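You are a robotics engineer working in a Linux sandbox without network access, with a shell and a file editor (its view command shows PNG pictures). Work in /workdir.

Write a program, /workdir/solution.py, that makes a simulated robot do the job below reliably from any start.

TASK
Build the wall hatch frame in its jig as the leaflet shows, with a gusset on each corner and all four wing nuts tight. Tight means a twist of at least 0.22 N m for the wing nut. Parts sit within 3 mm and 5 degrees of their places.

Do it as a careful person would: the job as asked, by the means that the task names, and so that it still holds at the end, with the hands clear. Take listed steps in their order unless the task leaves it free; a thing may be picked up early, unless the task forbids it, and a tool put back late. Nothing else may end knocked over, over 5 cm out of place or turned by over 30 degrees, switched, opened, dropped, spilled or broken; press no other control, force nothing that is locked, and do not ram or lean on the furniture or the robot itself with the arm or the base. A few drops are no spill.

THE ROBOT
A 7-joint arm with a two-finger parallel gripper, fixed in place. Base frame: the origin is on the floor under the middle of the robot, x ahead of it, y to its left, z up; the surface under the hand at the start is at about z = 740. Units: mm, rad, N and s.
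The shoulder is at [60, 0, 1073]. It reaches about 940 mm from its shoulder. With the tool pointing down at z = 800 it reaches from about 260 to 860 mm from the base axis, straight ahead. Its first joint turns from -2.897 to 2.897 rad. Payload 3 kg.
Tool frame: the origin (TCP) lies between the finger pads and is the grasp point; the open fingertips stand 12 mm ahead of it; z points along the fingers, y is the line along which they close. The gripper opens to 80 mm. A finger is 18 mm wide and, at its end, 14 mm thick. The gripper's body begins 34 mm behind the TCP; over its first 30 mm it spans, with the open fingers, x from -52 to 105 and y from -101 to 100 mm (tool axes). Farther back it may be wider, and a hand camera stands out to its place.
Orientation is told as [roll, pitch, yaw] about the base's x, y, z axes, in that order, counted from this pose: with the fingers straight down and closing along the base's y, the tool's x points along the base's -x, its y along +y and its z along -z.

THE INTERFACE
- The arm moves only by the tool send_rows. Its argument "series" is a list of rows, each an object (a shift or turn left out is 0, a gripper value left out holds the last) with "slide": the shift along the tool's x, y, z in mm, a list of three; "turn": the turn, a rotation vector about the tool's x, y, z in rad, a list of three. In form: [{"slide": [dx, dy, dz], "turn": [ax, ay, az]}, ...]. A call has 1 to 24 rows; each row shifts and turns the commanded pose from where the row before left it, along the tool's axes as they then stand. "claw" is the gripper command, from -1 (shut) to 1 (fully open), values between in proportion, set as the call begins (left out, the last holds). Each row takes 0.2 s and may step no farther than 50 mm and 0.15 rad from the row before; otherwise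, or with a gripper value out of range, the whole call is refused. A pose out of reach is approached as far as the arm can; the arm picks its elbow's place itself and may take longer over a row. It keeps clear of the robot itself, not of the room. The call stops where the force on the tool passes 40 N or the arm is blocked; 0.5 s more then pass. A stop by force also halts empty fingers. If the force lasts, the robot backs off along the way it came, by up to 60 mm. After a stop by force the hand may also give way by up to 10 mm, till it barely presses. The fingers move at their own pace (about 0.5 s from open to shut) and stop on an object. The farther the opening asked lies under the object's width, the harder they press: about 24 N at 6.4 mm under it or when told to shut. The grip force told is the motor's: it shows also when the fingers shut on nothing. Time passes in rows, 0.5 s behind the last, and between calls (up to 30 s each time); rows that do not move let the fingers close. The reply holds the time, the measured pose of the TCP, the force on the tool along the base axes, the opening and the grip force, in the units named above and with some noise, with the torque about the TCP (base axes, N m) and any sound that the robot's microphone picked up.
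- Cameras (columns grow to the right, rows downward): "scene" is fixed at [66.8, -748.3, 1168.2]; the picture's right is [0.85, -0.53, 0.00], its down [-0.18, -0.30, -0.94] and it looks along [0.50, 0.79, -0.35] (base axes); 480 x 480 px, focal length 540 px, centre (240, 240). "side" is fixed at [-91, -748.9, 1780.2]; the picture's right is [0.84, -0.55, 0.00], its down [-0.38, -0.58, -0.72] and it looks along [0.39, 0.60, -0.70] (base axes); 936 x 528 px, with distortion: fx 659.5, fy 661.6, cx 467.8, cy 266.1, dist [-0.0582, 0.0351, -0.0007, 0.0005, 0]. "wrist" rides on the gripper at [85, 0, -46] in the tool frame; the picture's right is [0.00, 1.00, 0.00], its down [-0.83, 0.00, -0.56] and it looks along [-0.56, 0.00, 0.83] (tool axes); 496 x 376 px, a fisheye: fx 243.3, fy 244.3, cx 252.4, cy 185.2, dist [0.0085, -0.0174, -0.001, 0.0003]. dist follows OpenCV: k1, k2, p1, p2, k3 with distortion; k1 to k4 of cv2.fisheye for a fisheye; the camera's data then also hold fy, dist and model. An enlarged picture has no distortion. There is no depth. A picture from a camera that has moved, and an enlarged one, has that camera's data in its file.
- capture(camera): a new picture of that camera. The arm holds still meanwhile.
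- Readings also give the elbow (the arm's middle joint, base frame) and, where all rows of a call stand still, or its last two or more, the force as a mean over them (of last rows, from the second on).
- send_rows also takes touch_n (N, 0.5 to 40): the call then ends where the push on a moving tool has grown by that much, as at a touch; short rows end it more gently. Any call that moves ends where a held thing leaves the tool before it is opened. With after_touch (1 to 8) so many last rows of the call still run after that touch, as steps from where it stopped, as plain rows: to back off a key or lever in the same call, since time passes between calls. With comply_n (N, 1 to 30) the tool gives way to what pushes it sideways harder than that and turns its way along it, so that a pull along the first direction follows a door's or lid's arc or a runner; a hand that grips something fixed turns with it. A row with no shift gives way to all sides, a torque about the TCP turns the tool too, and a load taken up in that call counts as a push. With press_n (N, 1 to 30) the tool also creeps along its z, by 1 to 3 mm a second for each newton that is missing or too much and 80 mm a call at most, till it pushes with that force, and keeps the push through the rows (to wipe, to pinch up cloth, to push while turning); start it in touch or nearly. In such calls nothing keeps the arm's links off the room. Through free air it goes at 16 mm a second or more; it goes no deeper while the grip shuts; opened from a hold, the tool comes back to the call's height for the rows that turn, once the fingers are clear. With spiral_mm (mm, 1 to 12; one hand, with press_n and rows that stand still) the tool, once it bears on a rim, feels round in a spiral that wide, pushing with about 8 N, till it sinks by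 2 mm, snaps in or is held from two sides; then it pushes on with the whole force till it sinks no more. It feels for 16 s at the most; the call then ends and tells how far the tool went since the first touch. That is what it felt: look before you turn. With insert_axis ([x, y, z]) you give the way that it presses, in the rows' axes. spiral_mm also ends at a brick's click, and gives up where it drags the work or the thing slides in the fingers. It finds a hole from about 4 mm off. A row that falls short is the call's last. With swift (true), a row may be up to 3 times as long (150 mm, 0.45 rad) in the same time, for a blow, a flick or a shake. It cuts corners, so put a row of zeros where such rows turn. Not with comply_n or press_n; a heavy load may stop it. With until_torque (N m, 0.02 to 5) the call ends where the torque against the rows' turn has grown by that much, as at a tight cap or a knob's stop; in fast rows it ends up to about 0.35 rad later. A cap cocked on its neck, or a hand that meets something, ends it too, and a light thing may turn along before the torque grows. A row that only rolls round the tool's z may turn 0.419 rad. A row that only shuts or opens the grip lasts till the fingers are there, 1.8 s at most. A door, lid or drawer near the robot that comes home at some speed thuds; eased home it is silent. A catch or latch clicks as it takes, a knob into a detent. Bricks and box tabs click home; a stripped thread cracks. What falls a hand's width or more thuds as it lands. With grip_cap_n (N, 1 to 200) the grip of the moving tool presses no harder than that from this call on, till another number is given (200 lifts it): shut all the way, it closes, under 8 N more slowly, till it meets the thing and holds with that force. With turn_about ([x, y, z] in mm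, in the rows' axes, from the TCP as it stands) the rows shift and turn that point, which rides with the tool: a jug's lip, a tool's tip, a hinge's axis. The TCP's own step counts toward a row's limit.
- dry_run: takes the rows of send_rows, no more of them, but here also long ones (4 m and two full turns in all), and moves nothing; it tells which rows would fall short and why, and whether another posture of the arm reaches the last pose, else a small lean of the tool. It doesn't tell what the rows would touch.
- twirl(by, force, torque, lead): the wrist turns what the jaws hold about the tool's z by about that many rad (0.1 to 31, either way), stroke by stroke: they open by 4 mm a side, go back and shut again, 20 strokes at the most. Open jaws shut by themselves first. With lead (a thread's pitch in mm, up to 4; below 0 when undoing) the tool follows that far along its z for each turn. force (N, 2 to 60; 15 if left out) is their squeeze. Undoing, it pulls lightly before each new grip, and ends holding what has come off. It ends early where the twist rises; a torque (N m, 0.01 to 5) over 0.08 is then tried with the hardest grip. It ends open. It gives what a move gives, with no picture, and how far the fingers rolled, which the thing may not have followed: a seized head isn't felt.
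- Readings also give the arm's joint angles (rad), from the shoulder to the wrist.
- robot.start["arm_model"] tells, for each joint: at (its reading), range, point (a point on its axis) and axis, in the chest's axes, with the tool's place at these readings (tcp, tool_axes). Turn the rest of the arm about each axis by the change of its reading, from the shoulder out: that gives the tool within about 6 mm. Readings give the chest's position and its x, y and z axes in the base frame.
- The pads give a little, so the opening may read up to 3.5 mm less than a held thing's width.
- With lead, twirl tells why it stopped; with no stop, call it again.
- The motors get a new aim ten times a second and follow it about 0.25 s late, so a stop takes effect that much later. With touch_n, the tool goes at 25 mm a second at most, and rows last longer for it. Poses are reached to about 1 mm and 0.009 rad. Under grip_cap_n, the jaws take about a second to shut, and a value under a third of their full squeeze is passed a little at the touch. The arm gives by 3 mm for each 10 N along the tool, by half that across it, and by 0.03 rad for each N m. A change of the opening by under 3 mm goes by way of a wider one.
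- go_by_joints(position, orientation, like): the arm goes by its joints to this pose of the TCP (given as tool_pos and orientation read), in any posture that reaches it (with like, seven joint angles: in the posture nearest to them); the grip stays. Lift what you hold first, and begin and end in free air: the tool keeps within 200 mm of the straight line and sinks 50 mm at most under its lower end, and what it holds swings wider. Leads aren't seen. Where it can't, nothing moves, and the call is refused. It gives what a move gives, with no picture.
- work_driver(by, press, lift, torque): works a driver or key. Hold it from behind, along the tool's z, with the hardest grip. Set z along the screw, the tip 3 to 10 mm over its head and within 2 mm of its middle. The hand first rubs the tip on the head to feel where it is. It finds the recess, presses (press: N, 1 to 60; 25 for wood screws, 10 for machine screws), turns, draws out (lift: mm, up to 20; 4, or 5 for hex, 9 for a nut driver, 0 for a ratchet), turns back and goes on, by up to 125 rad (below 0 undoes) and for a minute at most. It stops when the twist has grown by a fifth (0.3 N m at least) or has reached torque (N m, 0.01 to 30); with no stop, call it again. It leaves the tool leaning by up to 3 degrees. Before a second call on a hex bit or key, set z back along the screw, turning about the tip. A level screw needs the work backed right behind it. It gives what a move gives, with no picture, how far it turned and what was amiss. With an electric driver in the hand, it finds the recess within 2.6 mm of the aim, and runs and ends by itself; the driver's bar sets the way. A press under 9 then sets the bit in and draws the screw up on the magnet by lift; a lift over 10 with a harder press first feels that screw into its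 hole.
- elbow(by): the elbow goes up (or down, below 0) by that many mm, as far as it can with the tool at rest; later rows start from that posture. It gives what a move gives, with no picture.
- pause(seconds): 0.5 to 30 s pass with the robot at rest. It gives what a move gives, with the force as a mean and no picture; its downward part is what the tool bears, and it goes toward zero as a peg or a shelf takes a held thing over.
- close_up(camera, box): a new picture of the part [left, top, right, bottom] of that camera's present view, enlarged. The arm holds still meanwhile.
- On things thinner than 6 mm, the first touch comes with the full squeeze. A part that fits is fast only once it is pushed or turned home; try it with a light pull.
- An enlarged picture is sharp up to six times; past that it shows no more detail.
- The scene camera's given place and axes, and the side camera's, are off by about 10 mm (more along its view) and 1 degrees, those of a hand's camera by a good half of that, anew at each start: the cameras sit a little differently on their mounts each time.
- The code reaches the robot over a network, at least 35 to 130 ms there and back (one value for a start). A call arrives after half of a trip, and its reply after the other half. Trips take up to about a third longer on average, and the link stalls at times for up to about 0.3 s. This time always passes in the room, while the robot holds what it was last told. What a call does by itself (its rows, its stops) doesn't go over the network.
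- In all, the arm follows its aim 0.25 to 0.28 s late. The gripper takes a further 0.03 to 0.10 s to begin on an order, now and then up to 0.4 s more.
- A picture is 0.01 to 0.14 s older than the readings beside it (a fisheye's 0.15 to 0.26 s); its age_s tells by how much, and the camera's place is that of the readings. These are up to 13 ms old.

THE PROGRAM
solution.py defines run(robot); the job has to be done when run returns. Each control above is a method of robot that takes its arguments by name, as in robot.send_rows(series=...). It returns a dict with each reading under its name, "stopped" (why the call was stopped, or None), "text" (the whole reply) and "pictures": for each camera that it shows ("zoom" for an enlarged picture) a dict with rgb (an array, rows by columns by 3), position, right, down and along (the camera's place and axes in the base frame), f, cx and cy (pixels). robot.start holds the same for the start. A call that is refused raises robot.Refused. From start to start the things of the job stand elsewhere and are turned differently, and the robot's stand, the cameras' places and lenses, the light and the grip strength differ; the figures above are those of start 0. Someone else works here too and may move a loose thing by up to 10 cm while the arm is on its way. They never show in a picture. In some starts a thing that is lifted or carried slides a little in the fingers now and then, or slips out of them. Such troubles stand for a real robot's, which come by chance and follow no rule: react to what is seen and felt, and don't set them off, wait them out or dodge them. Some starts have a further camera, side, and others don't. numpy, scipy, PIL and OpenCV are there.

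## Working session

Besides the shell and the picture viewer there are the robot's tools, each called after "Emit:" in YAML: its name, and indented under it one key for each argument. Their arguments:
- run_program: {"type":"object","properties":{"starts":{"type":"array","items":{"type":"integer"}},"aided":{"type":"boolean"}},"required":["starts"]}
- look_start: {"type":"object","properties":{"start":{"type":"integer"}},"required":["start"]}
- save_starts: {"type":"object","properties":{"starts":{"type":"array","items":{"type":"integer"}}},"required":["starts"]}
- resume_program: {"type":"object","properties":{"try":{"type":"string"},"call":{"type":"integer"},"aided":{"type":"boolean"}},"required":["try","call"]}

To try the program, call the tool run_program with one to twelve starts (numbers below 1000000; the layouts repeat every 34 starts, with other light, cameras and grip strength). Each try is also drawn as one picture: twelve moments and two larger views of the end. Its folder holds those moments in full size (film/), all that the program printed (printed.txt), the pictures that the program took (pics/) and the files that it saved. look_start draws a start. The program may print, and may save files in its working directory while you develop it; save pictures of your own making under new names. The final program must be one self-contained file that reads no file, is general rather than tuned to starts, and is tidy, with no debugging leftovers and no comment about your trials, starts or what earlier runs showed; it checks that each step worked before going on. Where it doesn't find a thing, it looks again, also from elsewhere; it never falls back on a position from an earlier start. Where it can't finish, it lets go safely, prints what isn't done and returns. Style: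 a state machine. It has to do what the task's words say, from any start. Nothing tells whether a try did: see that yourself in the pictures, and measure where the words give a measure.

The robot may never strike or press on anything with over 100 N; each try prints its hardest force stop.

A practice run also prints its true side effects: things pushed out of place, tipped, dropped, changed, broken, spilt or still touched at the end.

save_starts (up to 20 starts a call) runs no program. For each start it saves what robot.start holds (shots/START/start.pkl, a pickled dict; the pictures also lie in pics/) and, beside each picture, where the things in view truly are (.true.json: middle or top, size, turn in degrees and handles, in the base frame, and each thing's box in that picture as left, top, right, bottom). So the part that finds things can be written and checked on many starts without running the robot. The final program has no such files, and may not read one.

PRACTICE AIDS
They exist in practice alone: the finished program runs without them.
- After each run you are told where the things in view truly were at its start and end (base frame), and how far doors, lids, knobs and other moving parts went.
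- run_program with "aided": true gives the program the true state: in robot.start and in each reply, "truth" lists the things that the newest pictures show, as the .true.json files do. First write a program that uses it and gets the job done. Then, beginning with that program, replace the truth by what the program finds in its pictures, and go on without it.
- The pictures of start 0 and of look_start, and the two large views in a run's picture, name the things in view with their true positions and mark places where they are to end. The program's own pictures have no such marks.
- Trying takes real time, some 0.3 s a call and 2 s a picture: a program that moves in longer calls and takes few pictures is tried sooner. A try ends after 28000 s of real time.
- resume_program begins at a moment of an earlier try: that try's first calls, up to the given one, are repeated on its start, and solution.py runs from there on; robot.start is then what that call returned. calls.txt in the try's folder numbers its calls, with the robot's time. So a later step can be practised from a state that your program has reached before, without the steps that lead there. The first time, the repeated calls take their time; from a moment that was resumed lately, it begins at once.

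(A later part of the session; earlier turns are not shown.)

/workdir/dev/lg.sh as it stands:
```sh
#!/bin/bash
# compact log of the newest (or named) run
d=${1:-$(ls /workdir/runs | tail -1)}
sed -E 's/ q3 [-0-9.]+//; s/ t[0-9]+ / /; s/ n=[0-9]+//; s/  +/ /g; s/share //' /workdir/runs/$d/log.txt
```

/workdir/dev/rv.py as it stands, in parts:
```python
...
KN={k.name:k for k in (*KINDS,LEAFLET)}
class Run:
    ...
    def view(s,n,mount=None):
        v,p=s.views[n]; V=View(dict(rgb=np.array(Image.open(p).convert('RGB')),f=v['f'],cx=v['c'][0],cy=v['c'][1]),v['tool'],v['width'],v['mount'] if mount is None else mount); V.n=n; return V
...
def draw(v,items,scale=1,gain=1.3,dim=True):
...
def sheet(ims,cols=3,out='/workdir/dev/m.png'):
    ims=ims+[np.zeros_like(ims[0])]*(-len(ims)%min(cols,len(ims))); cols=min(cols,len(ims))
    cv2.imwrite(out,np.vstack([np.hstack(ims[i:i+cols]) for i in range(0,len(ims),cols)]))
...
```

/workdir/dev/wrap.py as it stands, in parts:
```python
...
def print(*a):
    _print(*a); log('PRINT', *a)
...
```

Emit:
resume_program:
  try: "022_start6"
  call: 170

```text
start 6: the program ran to its end; ended at 466 s after 77 calls; force stops 1, the hardest at 40 N; side effects: none; picture: runs/023_start6/film.png
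truly, at the start (base frame, mm): notched rail middle [585.0, 153.0, 768.0], turned 6.0 degrees; drilled end stud middle [685.0, 255.0, 759.0], turned -6.0 degrees; grooved inner stud middle [570.0, -247.0, 759.0], turned 11.0 degrees; notched rail middle [555.0, 202.0, 768.0], turned 0.0 degrees; drilled end stud middle [562.0, 326.0, 759.0], turned 5.0 degrees; grooved inner stud middle [549.0, -303.0, 759.0], turned 0.0 degrees; short blocking piece middle [525.0, -347.0, 753.0], turned 1.0 degrees; short blocking piece middle [449.0, -106.0, 753.0], turned -89.0 degrees; short blocking piece middle [764.0, -364.0, 753.0], turned -111.0 degrees; short blocking piece middle [544.0, -427.0, 753.0], turned -48.0 degrees; short blocking piece middle [626.0, -384.0, 753.0], turned 90.0 degrees; corner gusset middle [421.0, 74.0, 746.0], turned 153.0 degrees; corner gusset middle [424.0, -2.0, 746.0], turned -93.0 degrees; corner gusset middle [385.0, -77.0, 746.0], turned -83.0 degrees; corner gusset middle [380.0, -212.0, 746.0], turned 118.0 degrees; wing nut middle [404.0, 247.0, 749.0], turned -119.0 degrees
truly, at the end (base frame, mm): notched rail middle [489.0, -55.0, 780.0], turned -90.0 degrees; drilled end stud middle [580.0, 76.0, 771.0], turned 180.0 degrees; grooved inner stud middle [579.0, -98.0, 771.0], turned 0.0 degrees; notched rail middle [671.0, -55.0, 780.0], turned -90.0 degrees; drilled end stud middle [580.0, -186.0, 771.0], turned 0.0 degrees; grooved inner stud middle [580.0, -12.0, 771.0], turned 180.0 degrees; short blocking piece middle [525.0, -349.0, 753.0], turned -1.0 degrees; short blocking piece middle [409.0, -355.0, 753.0], turned -90.0 degrees; short blocking piece middle [764.0, -364.0, 753.0], turned -111.0 degrees; short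 blocking piece middle [544.0, -427.0, 753.0], turned -48.0 degrees; short blocking piece middle [626.0, -384.0, 753.0], turned 90.0 degrees; corner gusset middle [421.0, 74.0, 746.0], turned 153.0 degrees; corner gusset middle [424.0, -2.0, 746.0], turned -93.0 degrees; corner gusset middle [385.0, -77.0, 746.0], turned -83.0 degrees; corner gusset middle [380.0, -212.0, 746.0], turned 118.0 degrees; wing nut middle [404.0, 247.0, 749.0], turned -119.0 degrees
bring: the part has slipped out of the fingers
search: the hand was stopped on its way
calls 247 real 367
```

```bash
cd /workdir; ./dev/lg.sh | cut -c1-200 | grep -v "claw=1 .*w\(79\|80\)\.. $"
```

```text
0: search @170 
 fit inner stud view 186 0.81 moved [-.01 .01 .01] [-.000 -.000 .000] at [250.07 -46.22 -6.43] -1.629
 stray inner stud [264.3 -47.1 6.2] yaw -1.63 pitch 0.01 roll -0.85 merit 0.81 flat False views 172-186
 cpu 59
1: choose @186 
2: approach @186 inner stud [250.1 -46.2 -6.4] -> [-225.8 -50.0 -4.9] PARK grip [-56.0 -2.2 21.0] w41 [.00 .00 .00 .00 .00] open 57 cost 2.8
 187 claw=0.426 [265.7 11.1 88.7] o[.001 -.003 1.514] F[.1 -.5 -.0] M[-.01 -.03 .02] w56.6 
 fit inner stud view 188 0.83 moved [-.00 -.20 -.23] [.000 .001 -.001] at [249.76 -46.21 -6.43] -1.630
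3: grasp @188 
 189 touch_n=4 [270.1 7.0 43.2] o[-.004 -.010 1.515] F[.1 -.0 .0] M[.03 -.02 .03] w56.6 
 190 [266.4 8.7 42.0] o[.001 -.003 1.506] F[.2 -.1 .2] M[.01 -.01 .00] w56.6 
 191 touch_n=4 [267.7 9.4 8.8] o[.002 -.009 1.511] F[-.1 .2 -.0] M[-.01 -.01 -.03] w56.6 
 192 claw=-1 [268.3 9.3 10.0] o[.003 -.009 1.509] F[-.0 .5 .8] M[.03 .02 .00] w37.7 
4: bring @192 
 193 [267.8 9.9 50.6] o[-.003 -.019 1.511] F[-.8 .5 5.4] M[-.08 -.14 .00] w0.0 row 4: the held thing left the tool 
PRINT bring: the part has slipped out of the fingers
5: recover @193 
6: search @193 
 194 claw=1 [268.4 9.8 38.6] o[.005 -.005 1.511] F[-.1 -.2 -.1] M[.00 .03 .00] w22.0 row 2: the force on the tool passed its limit at 40 N (the readings are from after the stop) {'stops so far': '1, t
PRINT search: the hand was stopped on its way
7: recover @194 
8: search @194 
 195 claw=1 [-88.1 -97.5 295.8] o[-.002 .515 1.657] F[-.4 .3 .5] M[.03 -.02 -.01] w79.9 {'stops so far': '1, the hardest at 40 N'}
 197 claw=1 [-265.9 -125.7 299.3] o[-.002 .427 2.064] F[.2 .2 -.1] M[.01 .00 .00] w79.9 {'stops so far': '1, the hardest at 40 N'}
 199 claw=1 [-228.0 11.5 266.7] o[-.000 .005 1.888] F[.6 -.1 -.1] M[.02 .03 -.02] w79.9 {'stops so far': '1, the hardest at 40 N'}
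 201 claw=1 [-78.0 23.0 277.8] o[.003 .063 1.621] F[.2 -.4 -.0] M[-.04 -.01 .02] w79.9 {'stops so far': '1, the hardest at 40 N'}
 203 claw=1 [81.0 18.2 267.6] o[.002 .025 1.333] F[-.4 -.0 .0] M[-.05 -.03 -.01] w79.9 {'stops so far': '1, the hardest at 40 N'}
 205 claw=1 [234.7 -4.9 249.8] o[-.005 -.096 1.062] F[.0 -.3 .1] M[-.01 -.03 .00] w79.9 {'stops so far': '1, the hardest at 40 N'}
 207 claw=1 [272.0 -157.7 292.9] o[.004 .274 .834] F[-.1 -.0 .1] M[.01 .00 -.01] w79.9 {'stops so far': '1, the hardest at 40 N'}
 209 claw=1 [116.1 -117.9 298.5] o[-.007 .457 1.178] F[-.1 .3 .2] M[.00 -.02 .03] w79.9 {'stops so far': '1, the hardest at 40 N'}
 fit inner stud view 210 0.66 moved [-.46 .33 .00] [.000 .000 .002] at [258.93 -46.84 -12.00] -1.665
 stray inner stud [258.6 -47.3 7.0] yaw -1.67 pitch 0.00 roll 0.00 merit 0.66 flat True views 196-210
 cpu 67
9: choose @210 
10: approach @210 inner stud [258.6 -47.3 -12.0] -> [-43.5 .0 .0] fit grip [-56.0 .0 30.0] w19 [.00 .00 .00 .00 .00] open 35 cost 3.9
 211 claw=-0.125 [262.6 3.8 87.4] o[.008 .002 1.480] F[.7 -.4 -.3] M[.01 -.02 .01] w35.1 {'stops so far': '1, the hardest at 40 N'}
 fit inner stud view 212 0.88 moved [-.57 .02 -.00] [-.000 .000 .002] at [258.63 -46.70 -12.00] -1.665
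11: grasp @212 
 213 touch_n=4 [261.5 12.1 41.8] o[-.003 -.000 1.480] F[.1 -.1 -.3] M[.00 -.02 -.01] w35.1 {'stops so far': '1, the hardest at 40 N'}
 214 [264.5 8.2 40.8] o[-.004 -.000 1.471] F[.0 .0 .1] M[.03 .01 -.02] w35.1 {'stops so far': '1, the hardest at 40 N'}
 215 [265.1 8.9 41.8] o[.004 -.005 1.480] F[.1 -.1 .1] M[-.01 .02 -.01] w35.1 {'stops so far': '1, the hardest at 40 N'}
 216 touch_n=4 [262.3 9.3 17.6] o[.002 .002 1.474] F[-.0 .1 -.3] M[-.01 .02 -.04] w35.1 {'stops so far': '1, the hardest at 40 N'}
 217 [264.4 9.0 17.4] o[-.005 .007 1.474] F[.1 -.1 .1] M[.02 .02 -.02] w35.1 {'stops so far': '1, the hardest at 40 N'}
 218 claw=-1 [264.4 9.0 17.3] o[-.005 .007 1.474] F[-.3 -.1 -.0] M[.00 .01 .00] w18.4 {'stops so far': '1, the hardest at 40 N'}
 hand 0.95 moved [-.25 -.00 -.00] [-.000 -.002 -.000] view 219
12: bring @219 
 220 [15.2 -45.4 96.0] o[-.006 .011 -2.181] F[.6 1.0 -.6] M[.00 .02 .00] w18.4 {'stops so far': '1, the hardest at 40 N'}
 221 [-44.1 -59.0 75.2] o[-.002 .012 -1.574] F[.1 -.1 -1.0] M[.03 .04 -.02] w18.4 {'stops so far': '1, the hardest at 40 N'}
13: aim @221 
 hand 0.93 moved [-.25 .00 -.00] [-.000 -.002 .000] view 222
 fit rail view 222 0.00 moved [.00 .00 .00] [-.000 .000 -.000] at [-.21 90.34 .00] -0.003
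 fit rail view 222 0.79 moved [-.07 -.30 .00] [.000 .000 .001] at [.19 -90.99 .00] -0.000
14: enter @222 
 223 [-42.6 -55.4 71.1] o[-.002 .011 -1.564] F[.2 -.2 -.6] M[-.01 .06 .01] w18.4 {'stops so far': '1, the hardest at 40 N'}
 224 [-43.5 -54.4 70.8] o[-.002 .011 -1.564] F[.0 .0 -.6] M[-.05 .04 -.01] w18.4 {'stops so far': '1, the hardest at 40 N'}
 225 [-42.8 -55.3 70.2] o[-.002 .011 -1.564] F[-.0 -.1 -.6] M[.01 .02 .02] w18.4 {'stops so far': '1, the hardest at 40 N'}
 226 [-43.4 -56.1 69.9] o[.005 .004 -1.574] F[-.2 -.1 -.7] M[.01 .03 .00] w18.4 {'stops so far': '1, the hardest at 40 N'}
 227 touch_n=1.3 [-42.8 -55.4 62.2] o[.005 .004 -1.574] F[.0 -.1 -.6] M[-.01 .06 -.03] w18.4 {'stops so far': '1, the hardest at 40 N'}
15: enter @227 
 228 [-43.4 -56.5 51.2] o[.000 .016 -1.565] F[-.0 .2 -.7] M[.00 .03 -.02] w18.4 {'stops so far': '1, the hardest at 40 N'}
 229 [-42.8 -55.7 51.0] o[-.002 .016 -1.566] F[.1 -.2 -.8] M[-.03 .06 -.03] w18.4 {'stops so far': '1, the hardest at 40 N'}
 230 [-42.9 -55.7 50.9] o[.005 .009 -1.576] F[-.0 -.0 -.6] M[.00 .01 .01] w18.4 {'stops so far': '1, the hardest at 40 N'}
 231 [-44.1 -55.9 51.5] o[-.007 .007 -1.566] F[-.0 -.2 -.4] M[-.01 .04 .00] w18.4 {'stops so far': '1, the hardest at 40 N'}
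 232 [-44.0 -55.9 51.1] o[.000 .014 -1.566] F[-.3 -.0 -.9] M[.03 .06 .01] w18.4 {'stops so far': '1, the hardest at 40 N'}
 233 touch_n=1.3 [-44.3 -54.9 46.0] o[-.002 .014 -1.566] F[.7 -.1 -.6] M[.02 .03 -.02] w18.4 row 5: TOUCH {'stops so far': '1, the hardest at 40 N'}
 234 press_n=1.3 [-43.5 -56.2 41.2] o[.005 .007 -1.574] F[.8 -.2 -.7] M[-.01 .05 .01] w18.4 {'stops so far': '1, the hardest at 40 N'}
16: press @234 
 235 touch_n=8 comply_n=1.5 [-43.5 -55.9 29.2] o[.005 .011 -1.574] F[-.1 .1 .8] M[.02 -.01 .02] w18.4 row 7: TOUCH {'stops so far': '1, the hardest at 40 N'}
17: release @235 
 236 claw=-0.3 [-43.5 -55.9 29.2] o[.005 .011 -1.574] F[-.0 -.1 .3] M[-.03 .00 .03] w27.9 {'stops so far': '1, the hardest at 40 N'}
 237 [-43.0 -57.9 89.2] o[.005 .011 -1.574] F[-.1 -.2 .3] M[.00 .01 -.01] w27.9 {'stops so far': '1, the hardest at 40 N'}
 fit inner stud view 238 0.93 moved [-.46 -.52 -.00] [.000 -.000 -.003] at [-42.98 -.46 -.00] 1.568
18: choose @238 
19: inspect @238 
 239 claw=1 [7.1 84.2 195.6] o[.002 -.008 -1.675] F[.4 -.1 .3] M[-.02 -.01 -.01] w80.0 {'stops so far': '1, the hardest at 40 N'}
 241 claw=1 [58.3 -5.1 201.7] o[-.000 .085 3.038] F[-.5 -.3 -.3] M[-.03 -.01 -.01] w80.0 {'stops so far': '1, the hardest at 40 N'}
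 243 claw=1 [-55.1 -19.5 185.8] o[-.002 -.112 -.041] F[-.2 -.4 -1.1] M[-.01 .02 -.01] w80.0 {'stops so far': '1, the hardest at 40 N'}
 244 claw=1 [-99.2 7.4 185.4] o[-.004 -.112 -.104] F[.5 .2 .1] M[-.03 .01 -.01] w80.0 {'stops so far': '1, the hardest at 40 N'}
 246 claw=1 [-3.2 -50.8 205.2] o[-.003 .136 1.464] F[.1 .1 -.2] M[-.03 .03 .02] w80.0 {'stops so far': '1, the hardest at 40 N'}
 fit end stud view 247 0.71 moved [.02 -.10 .07] [-.004 -.002 -.001] at [130.85 .15 .07] 1.573
 fit end stud view 247 0.69 moved [.05 -.45 .10] [.004 -.000 .006] at [-130.55 -.06 .11] -1.571
 fit rail view 247 0.80 moved [.58 1.01 -.49] [.010 -.001 .002] at [.37 91.35 -.49] -0.001
 fit rail view 247 0.74 moved [-.39 -.16 -.30] [.001 -.001 .000] at [-.20 -91.15 -.30] 0.000
 fit inner stud view 247 0.77 moved [-.03 -.42 .20] [-.004 .001 -.005] at [43.22 -1.00 .20] -1.572
 fit inner stud view 247 0.77 moved [-.25 -.09 .22] [-.009 -.000 -.000] at [-42.89 -.72 .22] 1.568
20: push_home @247 
21: choose @247 
22: approach @247 block [299.5 -170.8 -12.0] -> [.0 .0 12.0] fit grip [.0 .0 18.0] w19 [.00 .00 .00 .00 .00] open 35 cost 1.0
```

```bash
cd /workdir; ls runs/023_start6/film; grep -E "^(19[0-9]|2[0]0)" runs/023_start6/calls.txt | cut -c1-300; cd dev; cat > c5.py <<'E'
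from rv import *
R=Run('023_start6')
for n,name,kw,r in R.d['calls']:
    if n in (193,194): print(n,[ (np.round(x.get('slide',0),0),) for x in kw['series'][:7]]); print(r['text'][:900])
sheet([draw(R.view(n),[(KN[k].shape,T) for m,k,T in R.d['fits'] if m==n and k in KN][-1:]) for n in (188,208,212)],3)
E
python3 c5.py
```

```text
00_0s.png
01_19s.png
02_70s.png
03_91s.png
04_109s.png
05_136s.png
06_160s.png
07_205s.png
08_245s.png
09_291s.png
10_407s.png
11_466s.png
190 349.6 s send_rows
191 352.0 s send_rows
192 353.4 s send_rows
193 354.7 s send_rows
194 355.6 s send_rows
195 359.0 s send_rows
196 359.0 s close_up
197 361.1 s send_rows
198 361.1 s close_up
199 363.3 s send_rows
200 363.4 s close_up
193 [(array([-0.,  0., -2.]),), (array([ -0.,   0., -19.]),), (array([ -0.,   0., -39.]),), (array([ -0.,   0., -19.]),), (array([ 3., 11.,  0.]),), (array([ 5., 22.,  0.]),), (array([ 2., 23.,  0.]),)]
time: 354.7
tool_pos: [589.7, -322.8, 802.6]
orientation: [-0.003, -0.019, -0.061]
contact_force: [-0.8, 0.5, 5.4]
wrist_torque: [-0.08, -0.14, 0.0]
width: 0.0
finger_force: 25.8
joint angles: [-0.503, 0.621, -0.044, 1.939, 0.059, 0.567, -0.529]
elbow: [279.5, -122.4, 1280.0]
joints allow a turn about the tool's z of: [3.142, -3.665]
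chest position: [-2.1, 0.9, 1073.0]
chest axes: [[1.0, 0.0, 0.002], [0.0, 1.0, -0.0011], [-0.002, 0.0011, 1.0]]
stopped in row 4: the held thing left the tool; the commanded pose is now the measured one
194 [(array([ -1.,  -0., -28.]),), (array([  6.,  17., -11.]),), (array([ 13.,  35., -22.]),), (array([ 14.,  35., -21.]),), (array([ 14.,  35., -20.]),), (array([ 15.,  36., -20.]),), (array([ 15.,  36., -19.]),)]
time: 355.6
tool_pos: [589.6, -323.4, 790.6]
orientation: [0.005, -0.005, -0.061]
contact_force: [-0.1, -0.2, -0.1]
wrist_torque: [0.0, 0.03, 0.0]
width: 22.0
finger_force: 0.0
joint angles: [-0.504, 0.644, -0.044, 1.929, 0.061, 0.567, -0.529]
elbow: [282.2, -126.0, 1277.1]
joints allow a turn about the tool's z of: [3.142, -3.665]
chest position: [-0.0, 0.0, 1073.0]
chest axes: [[1.0, 0.0, 0.0], [0.0, 1.0, 0.0], [0.0, 0.0, 1.0]]
stops so far: 1, the hardest at 40 N
stopped in row 2: the force on the tool passed its limit at 40 N (the readings are from after the stop); the commanded pose is now the measured one
```

View /workdir/dev/m.png

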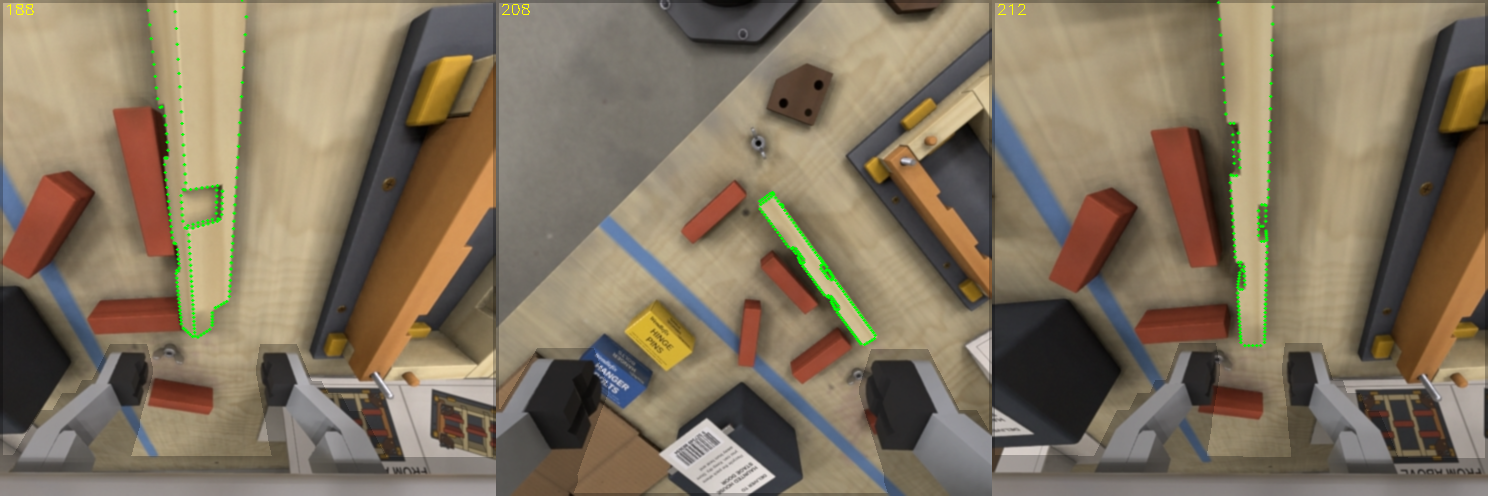

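```bash
cd /workdir/dev; ls; wc -l src/*.py; cat src/10_base.py src/20_shapes.py
```

```text
a1.py
a2.py
a3.py
a4.py
a5.py
a5.txt
a6.py
a7.py
a8.py
a9.py
b1.py
b2.py
b3.py
b4.py
b5.py
b6.py
b7.py
b8.py
build.py
c1.py
c2.py
c3.py
c4.py
c5.py
cal0.npy
chk.py
ed.py
g0.py
g1.py
g2.py
g3.py
g4.py
g5.py
j1.py
j2.py
jig0.pkl
jigs.pkl
l0.png
l13.png
l9.png
layouts.pkl
lg.sh
lib0.py
m.png
m2.png
mo.py
mont.py
o1.txt
o2.txt
rv.py
sm.py
src
src_v1
src_v2
t1.py
t2.py
t3.py
t4.py
t5.py
vis0.py
vt.py
wrap.py
x1.py
  128 src/10_base.py
  153 src/20_shapes.py
   12 src/25_hand.py
  202 src/30_vision.py
  139 src/32_parts.py
  145 src/40_arm.py
  407 src/50_plan.py
  402 src/60_job.py
 1588 total
"""Builds the wall hatch frame in its jig.  Lengths are in mm, angles in rad; poses are 4 x 4 matrices."""
import copy
import itertools
import operator
from itertools import islice

import cv2
import numpy as np
from numpy.linalg import inv, norm
from scipy.spatial.transform import Rotation

PI = np.pi
UP = np.array([0., 0., 1.])
SIGNS = (-1, 1)
first, second = operator.itemgetter(0), operator.itemgetter(1)


# ---------------------------------------------------------------- poses

def pose(at=(0, 0, 0), turn=(0, 0, 0)):
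    T = np.eye(4)
    T[:3, :3] = Rotation.from_rotvec(turn).as_matrix()
    T[:3, 3] = at
    return T


def flat(x, y, z, yaw=0.):
    return pose((x, y, z), (0, 0, yaw))


def carry(T, points):
    return np.asarray(points, float) @ T[:3, :3].T + T[:3, 3]


def shifted(T, by):
    return pose(by) @ T


def turn_of(T):
    return Rotation.from_matrix(T[:3, :3]).as_rotvec()


def yaw_of(T):
    return np.arctan2(T[1, 0], T[0, 0])


def roll_of(T):
    return np.arctan2(T[2, 1], T[2, 2])


def wrap(angle, period=2 * PI):
    return (angle + period / 2) % period - period / 2


def unit(v):
    return v / (norm(v, axis=-1, keepdims=True) + 1e-12)


FINGERS_DOWN = np.diag([-1., 1., -1., 1.])


def tool_pose(at, yaw, pitch=0., roll=0.):
    T = pose(at)
    T[:3, :3] = Rotation.from_euler('xyz', [roll, pitch, yaw]).as_matrix()
    return T @ FINGERS_DOWN


def tool_angles(T):
    """Yaw, pitch and roll of a tool pose."""
    return Rotation.from_matrix((T @ FINGERS_DOWN)[:3, :3]).as_euler('xyz')[::-1]


def robust_step(J, r, weight, scale, sigma, offset=0.):
    """Least-squares step that cancels the residuals r; those far beyond `scale` count little.
    The unknowns, now at `offset`, are expected within `sigma` of zero."""
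    prior = 1 / np.square(sigma)
    x = np.zeros(J.shape[1])
    for _ in range(5):
        w = weight / (1 + ((r + J @ x) / scale) ** 2)
        x = -np.linalg.solve(J.T @ (J * w[:, None]) + np.diag(prior), J.T @ (w * r) + prior * offset)
    return x


# ---------------------------------------------------------------- boxes: rows are three axes, centre, half sizes

def boxes(*spans):
    """Boxes from spans (x0, x1, y0, y1, z0, z1)."""
    B = np.array(spans, float).reshape(-1, 3, 2)
    return np.concatenate([np.tile(np.eye(3), (len(B), 1, 1)), B.mean(2)[:, None], np.ptp(B, axis=2)[:, None] / 2], 1)


def moved(T, B):
    out = B.copy()
    out[:, :4] = B[:, :4] @ T[:3, :3].T
    out[:, 3] += T[:3, 3]
    return out


def corners(B):
    signs = np.array(list(itertools.product(SIGNS, repeat=3)))
    return (B[:, None, 3] + (signs * B[:, None, 4]) @ B[:, :3]).reshape(-1, 3)


def gap(A, B, far=40.):
    """Least distance between two sets of boxes by separating axes, up to `far`; below zero they overlap."""
    apart = A[:, None, 3] - B[None, :, 3]
    near = (abs(np.einsum('abj,bij->abi', apart, B[:, :3])) - B[None, :, 4]).max(2) - norm(A[:, None, 4], axis=2) < far
    i, j = np.nonzero(near)
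    if not len(i):
        return far
    a, b = A[i], B[j]
    cross = np.cross(a[:, :3, None], b[:, None, :3] + 1e-6 * np.array([1, 2, 3])).reshape(-1, 9, 3)
    axes = np.concatenate([a[:, :3], b[:, :3], unit(cross)], 1)
    spans = sum(abs(axes @ c[:, :3].transpose(0, 2, 1)) @ c[:, 4, :, None] for c in (a, b))
    return min(far, (abs(axes @ apart[i, j, :, None]) - spans).max(1).min())


def hidden(B, eye, points):
    """Which of the points the boxes hide from the eye."""
    if not len(B) or not len(points):
        return np.zeros(len(points), bool)
    length = norm(eye - points, axis=1, keepdims=True)
    axes = B[:, :3].reshape(-1, 3).T
    way = ((eye - points) / length @ axes).reshape(len(points), -1, 3)
    way[abs(way) < 1e-9] = 1e-9
    middle = ((B[:, :3] @ B[:, 3, :, None])[..., 0] - (points @ axes).reshape(way.shape)) / way
    half = B[:, 4] / abs(way)
    return (np.minimum((middle + half).min(2), length) - np.maximum((middle - half).max(2), 1.5) > 0.6).any(1)


# ---------------------------------------------------------------- shapes

class Shape:
    """A thing's edges as sample points (place, direction, the two faces' normals, rounding, convex or not),
    its upright round posts, and boxes that fill it."""

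    def __init__(self, pitch=4.):
        self.pitch = pitch
        self.edges = np.zeros((0, 14))
        self.posts = []
        self.solid = boxes()

    def edge(self, a, b, face1, face2, rounding=0., convex=True):
        length = norm(b - a)
        n = min(30, max(2, round(length / self.pitch)))
        margin = min(1.5 / length, 0.2)
        rows = [np.r_[a + (b - a) * f, (b - a) / length, face1, face2, rounding, convex]
                for f in margin + (1 - 2 * margin) * (np.arange(n) + .5) / n]
        self.edges = np.vstack([self.edges, rows])

    def ring(self, x, y, z, radius, facing=1, n=12):
        for t in np.arange(n) * 2 * PI / n:
            c, s = np.cos(t), np.sin(t)
            row = np.r_[x + radius * c, y + radius * s, z, -s, c, 0, UP * facing, UP * facing, 0, 1]
            self.edges = np.vstack([self.edges, row])
        return self

    def post(self, x, y, radius, z0, z1, n=8):
        self.posts.append((x, y, radius, z0, z1))
        return self.ring(x, y, z1, radius, n=n)

    def prism(self, outline, through, rounding=0.2):
        """A convex outline swept along the vector `through`."""
        outline, through = np.array(outline, float), np.array(through, float)
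        ends = np.roll(outline, -1, 0)
        sides = unit(np.cross(ends - outline, through))
        sides *= np.sign(sides[0] @ (outline[0] - outline.mean(0)))
        for a, b, side, before in zip(outline, ends, sides, np.roll(sides, 1, 0)):
            self.edge(a, b, -unit(through), side, rounding)
            self.edge(a + through, b + through, unit(through), side, rounding)
            if side @ before < 0.8 and norm(through) > 5:
                self.edge(a, a + through, side, before, rounding)
        return self

    def block(self, span, cuts=(), rounding=0.8):
        """A box with boxes cut out of it."""
        B = np.array([span, *cuts], float).reshape(-1, 3, 2)
        grid = [np.unique(B[:, k]) for k in range(3)]
        middles = np.stack(np.meshgrid(*[(g[1:] + g[:-1]) / 2 for g in grid], indexing='ij'), -1)
        full = np.ones(middles.shape[:3], bool)
        for cut in B[1:]:
            full &= ~((middles > cut[:, 0]) & (middles < cut[:, 1])).all(-1)
        for j, k in np.ndindex(full.shape[1:]):
            for filled, i0, i1 in runs(full[:, j, k]):
                if filled:
                    self.fill((*grid[0][[i0, i1]], *grid[1][j:j + 2], *grid[2][k:k + 2]))
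        E = np.eye(3)
        for w in range(3):
            u, v = (w + 1) % 3, (w + 2) % 3
            cells = np.pad(full, 1).transpose(w, u, v)[1:-1]
            for i, j in np.ndindex(len(grid[u]), len(grid[v])):
                for around, m0, m1 in runs(map(tuple, cells[:, i:i + 2, j:j + 2].reshape(-1, 4))):
                    if sum(around) in (1, 3):
                        convex = sum(around) == 1
                        a, b = divmod(around.index(convex), 2)
                        base, out = E[u] * grid[u][i] + E[v] * grid[v][j], 1 if convex else -1
                        self.edge(base + E[w] * grid[w][m0], base + E[w] * grid[w][m1], E[u] * (1 - 2 * a) * out,
                                  E[v] * (1 - 2 * b) * out, rounding * convex, convex)
        return self

    def fill(self, *spans):
        self.solid = np.vstack([self.solid, boxes(*spans)])
        return self

    def outline(self, eye):
        """Points and directions of the edges that face the eye, and which of them are silhouettes."""
        P, along, face1, face2, rounding, convex = np.split(self.edges, [3, 6, 9, 12, 13], 1)
        sight = unit(eye - P)
        facing = np.sort([(sight * face1).sum(1), (sight * face2).sum(1)], 0)
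        shown = np.where(convex[:, 0] > 0, facing[1], facing[0]) > 0.1
        rim, between = facing[0] <= 0, face1 + face2
        grazing = unit(np.cross(along, sight))
        grazing *= np.sign((grazing * between).sum(1, keepdims=True))
        P = P + rounding * (np.where(rim[:, None], grazing, unit(between)) - between)
        found = [np.c_[P, along, rim][shown]]
        for x, y, radius, z0, z1 in self.posts:
            side = radius * unit(np.array([y - eye[1], eye[0] - x, 0]))
            found += [[np.r_[s * side + (x, y, z), UP, 1] for s in SIGNS for z in np.arange(z0 + 1, z1, 2.5)]]
        found = np.vstack(found)
        found = found[~hidden(self.solid, eye, found[:, :3])]
        return found[:, :3], found[:, 3:6], found[:, 6] > 0


def runs(values):
    """Each run of equal values, with its first index and the one past its last."""
    start = 0
    for value, group in itertools.groupby(values):
        end = start + len(list(group))
        yield value, start, end
        start = end


PLATE, HALF, TALL = 12., 9.5, 38.            # the plate's thickness; half width and height of the frame's timber
RAIL_Y, END_X, INNER_X, GROOVE_Y, DOWEL_X = 90.5, 130.5, 43.5, 33.9, 104.5
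BOLT_TOP, GUSSET_THICK = 57., 12.
GUSSET_HOLE = np.array([-15.5, -15.5, 0.])
CLEATS = np.array([(a * x, b * y, dx, dy) for a in SIGNS for b in SIGNS
                   for x, y, dx, dy in ((87, 74.5, 16, 6), (87, 106.5, 16, 6), (147.5, 90.5, 7, 12))])


def jig_shape():
    """Its origin is the middle of the plate's top."""
    shape = Shape(6).block((-160, 160, -120, 120, -PLATE, 0), rounding=0.5)
    for x, y, dx, dy in CLEATS:
        shape.block((x - dx, x + dx, y - dy, y + dy, 0, 10), rounding=1.8)
    return shape


def rail_shape():
    shape = Shape().block((-140, 140, -HALF, HALF, 0, TALL),
                          [(s * x - 10, s * x + 10, -HALF, HALF, 19, TALL) for s in SIGNS for x in (INNER_X, 130)])
    for s in SIGNS:
        shape.post(s * END_X, 0, 2.9, 21, BOLT_TOP).post(s * DOWEL_X, 0, 4, TALL, 46)
    return shape


def stud_shape(grooves, holes=()):
    """Grooves are given as their x and the side they are on."""
    shape = Shape().block((-100, 100, -HALF, HALF, 0, TALL),
                          [(s * 90 - 10, s * 90 + 10, -HALF, HALF, 0, 19) for s in SIGNS]
                          + [(x - 10, x + 10, *sorted((side * 4.5, side * HALF)), 12, TALL) for x, side in grooves])
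    for x in holes:
        shape.ring(x, 0, TALL, 3.9).ring(x, 0, 19, 3.9, -1)
    return shape


def gusset_shape():
    outline = (-25, -25), (24.5, -25), (24.5, 2), (2, 24.5), (-25, 24.5)
    shape = Shape().prism([(x, y, 0) for x, y in outline], UP * GUSSET_THICK)
    for x, y, radius in (*GUSSET_HOLE[:2], 3.8), (10.5, -15.5, 4.7), (-15.5, 10.5, 4.7):
        shape.ring(x, y, GUSSET_THICK, radius).ring(x, y, 0, radius, -1)
    return shape.fill((-24.5, 24, -24.5, 2, 0, 12), (-24.5, 2, -24.5, 24, 0, 12), (0, 13, 0, 13, 0, 12))


def nut_shape():
    shape = Shape(2.5).post(0, 0, 6.8, 0, 9, 24).ring(0, 0, 9, 3.4, n=20)
    for s in SIGNS:
        wing = (6.5, 4), (10, 5), (16, 11.5), (16.5, 15), (14.5, 18), (9.5, 18), (5, 9)
        shape.prism([(s * x, -1.5, z) for x, z in wing], (0, 3, 0))
        shape.fill((*sorted((s * 8.5, s * 15)), -1.3, 1.3, 10, 17))
    return shape.fill((-5, 5, -4.5, 4.5, 0, 8.5))
```

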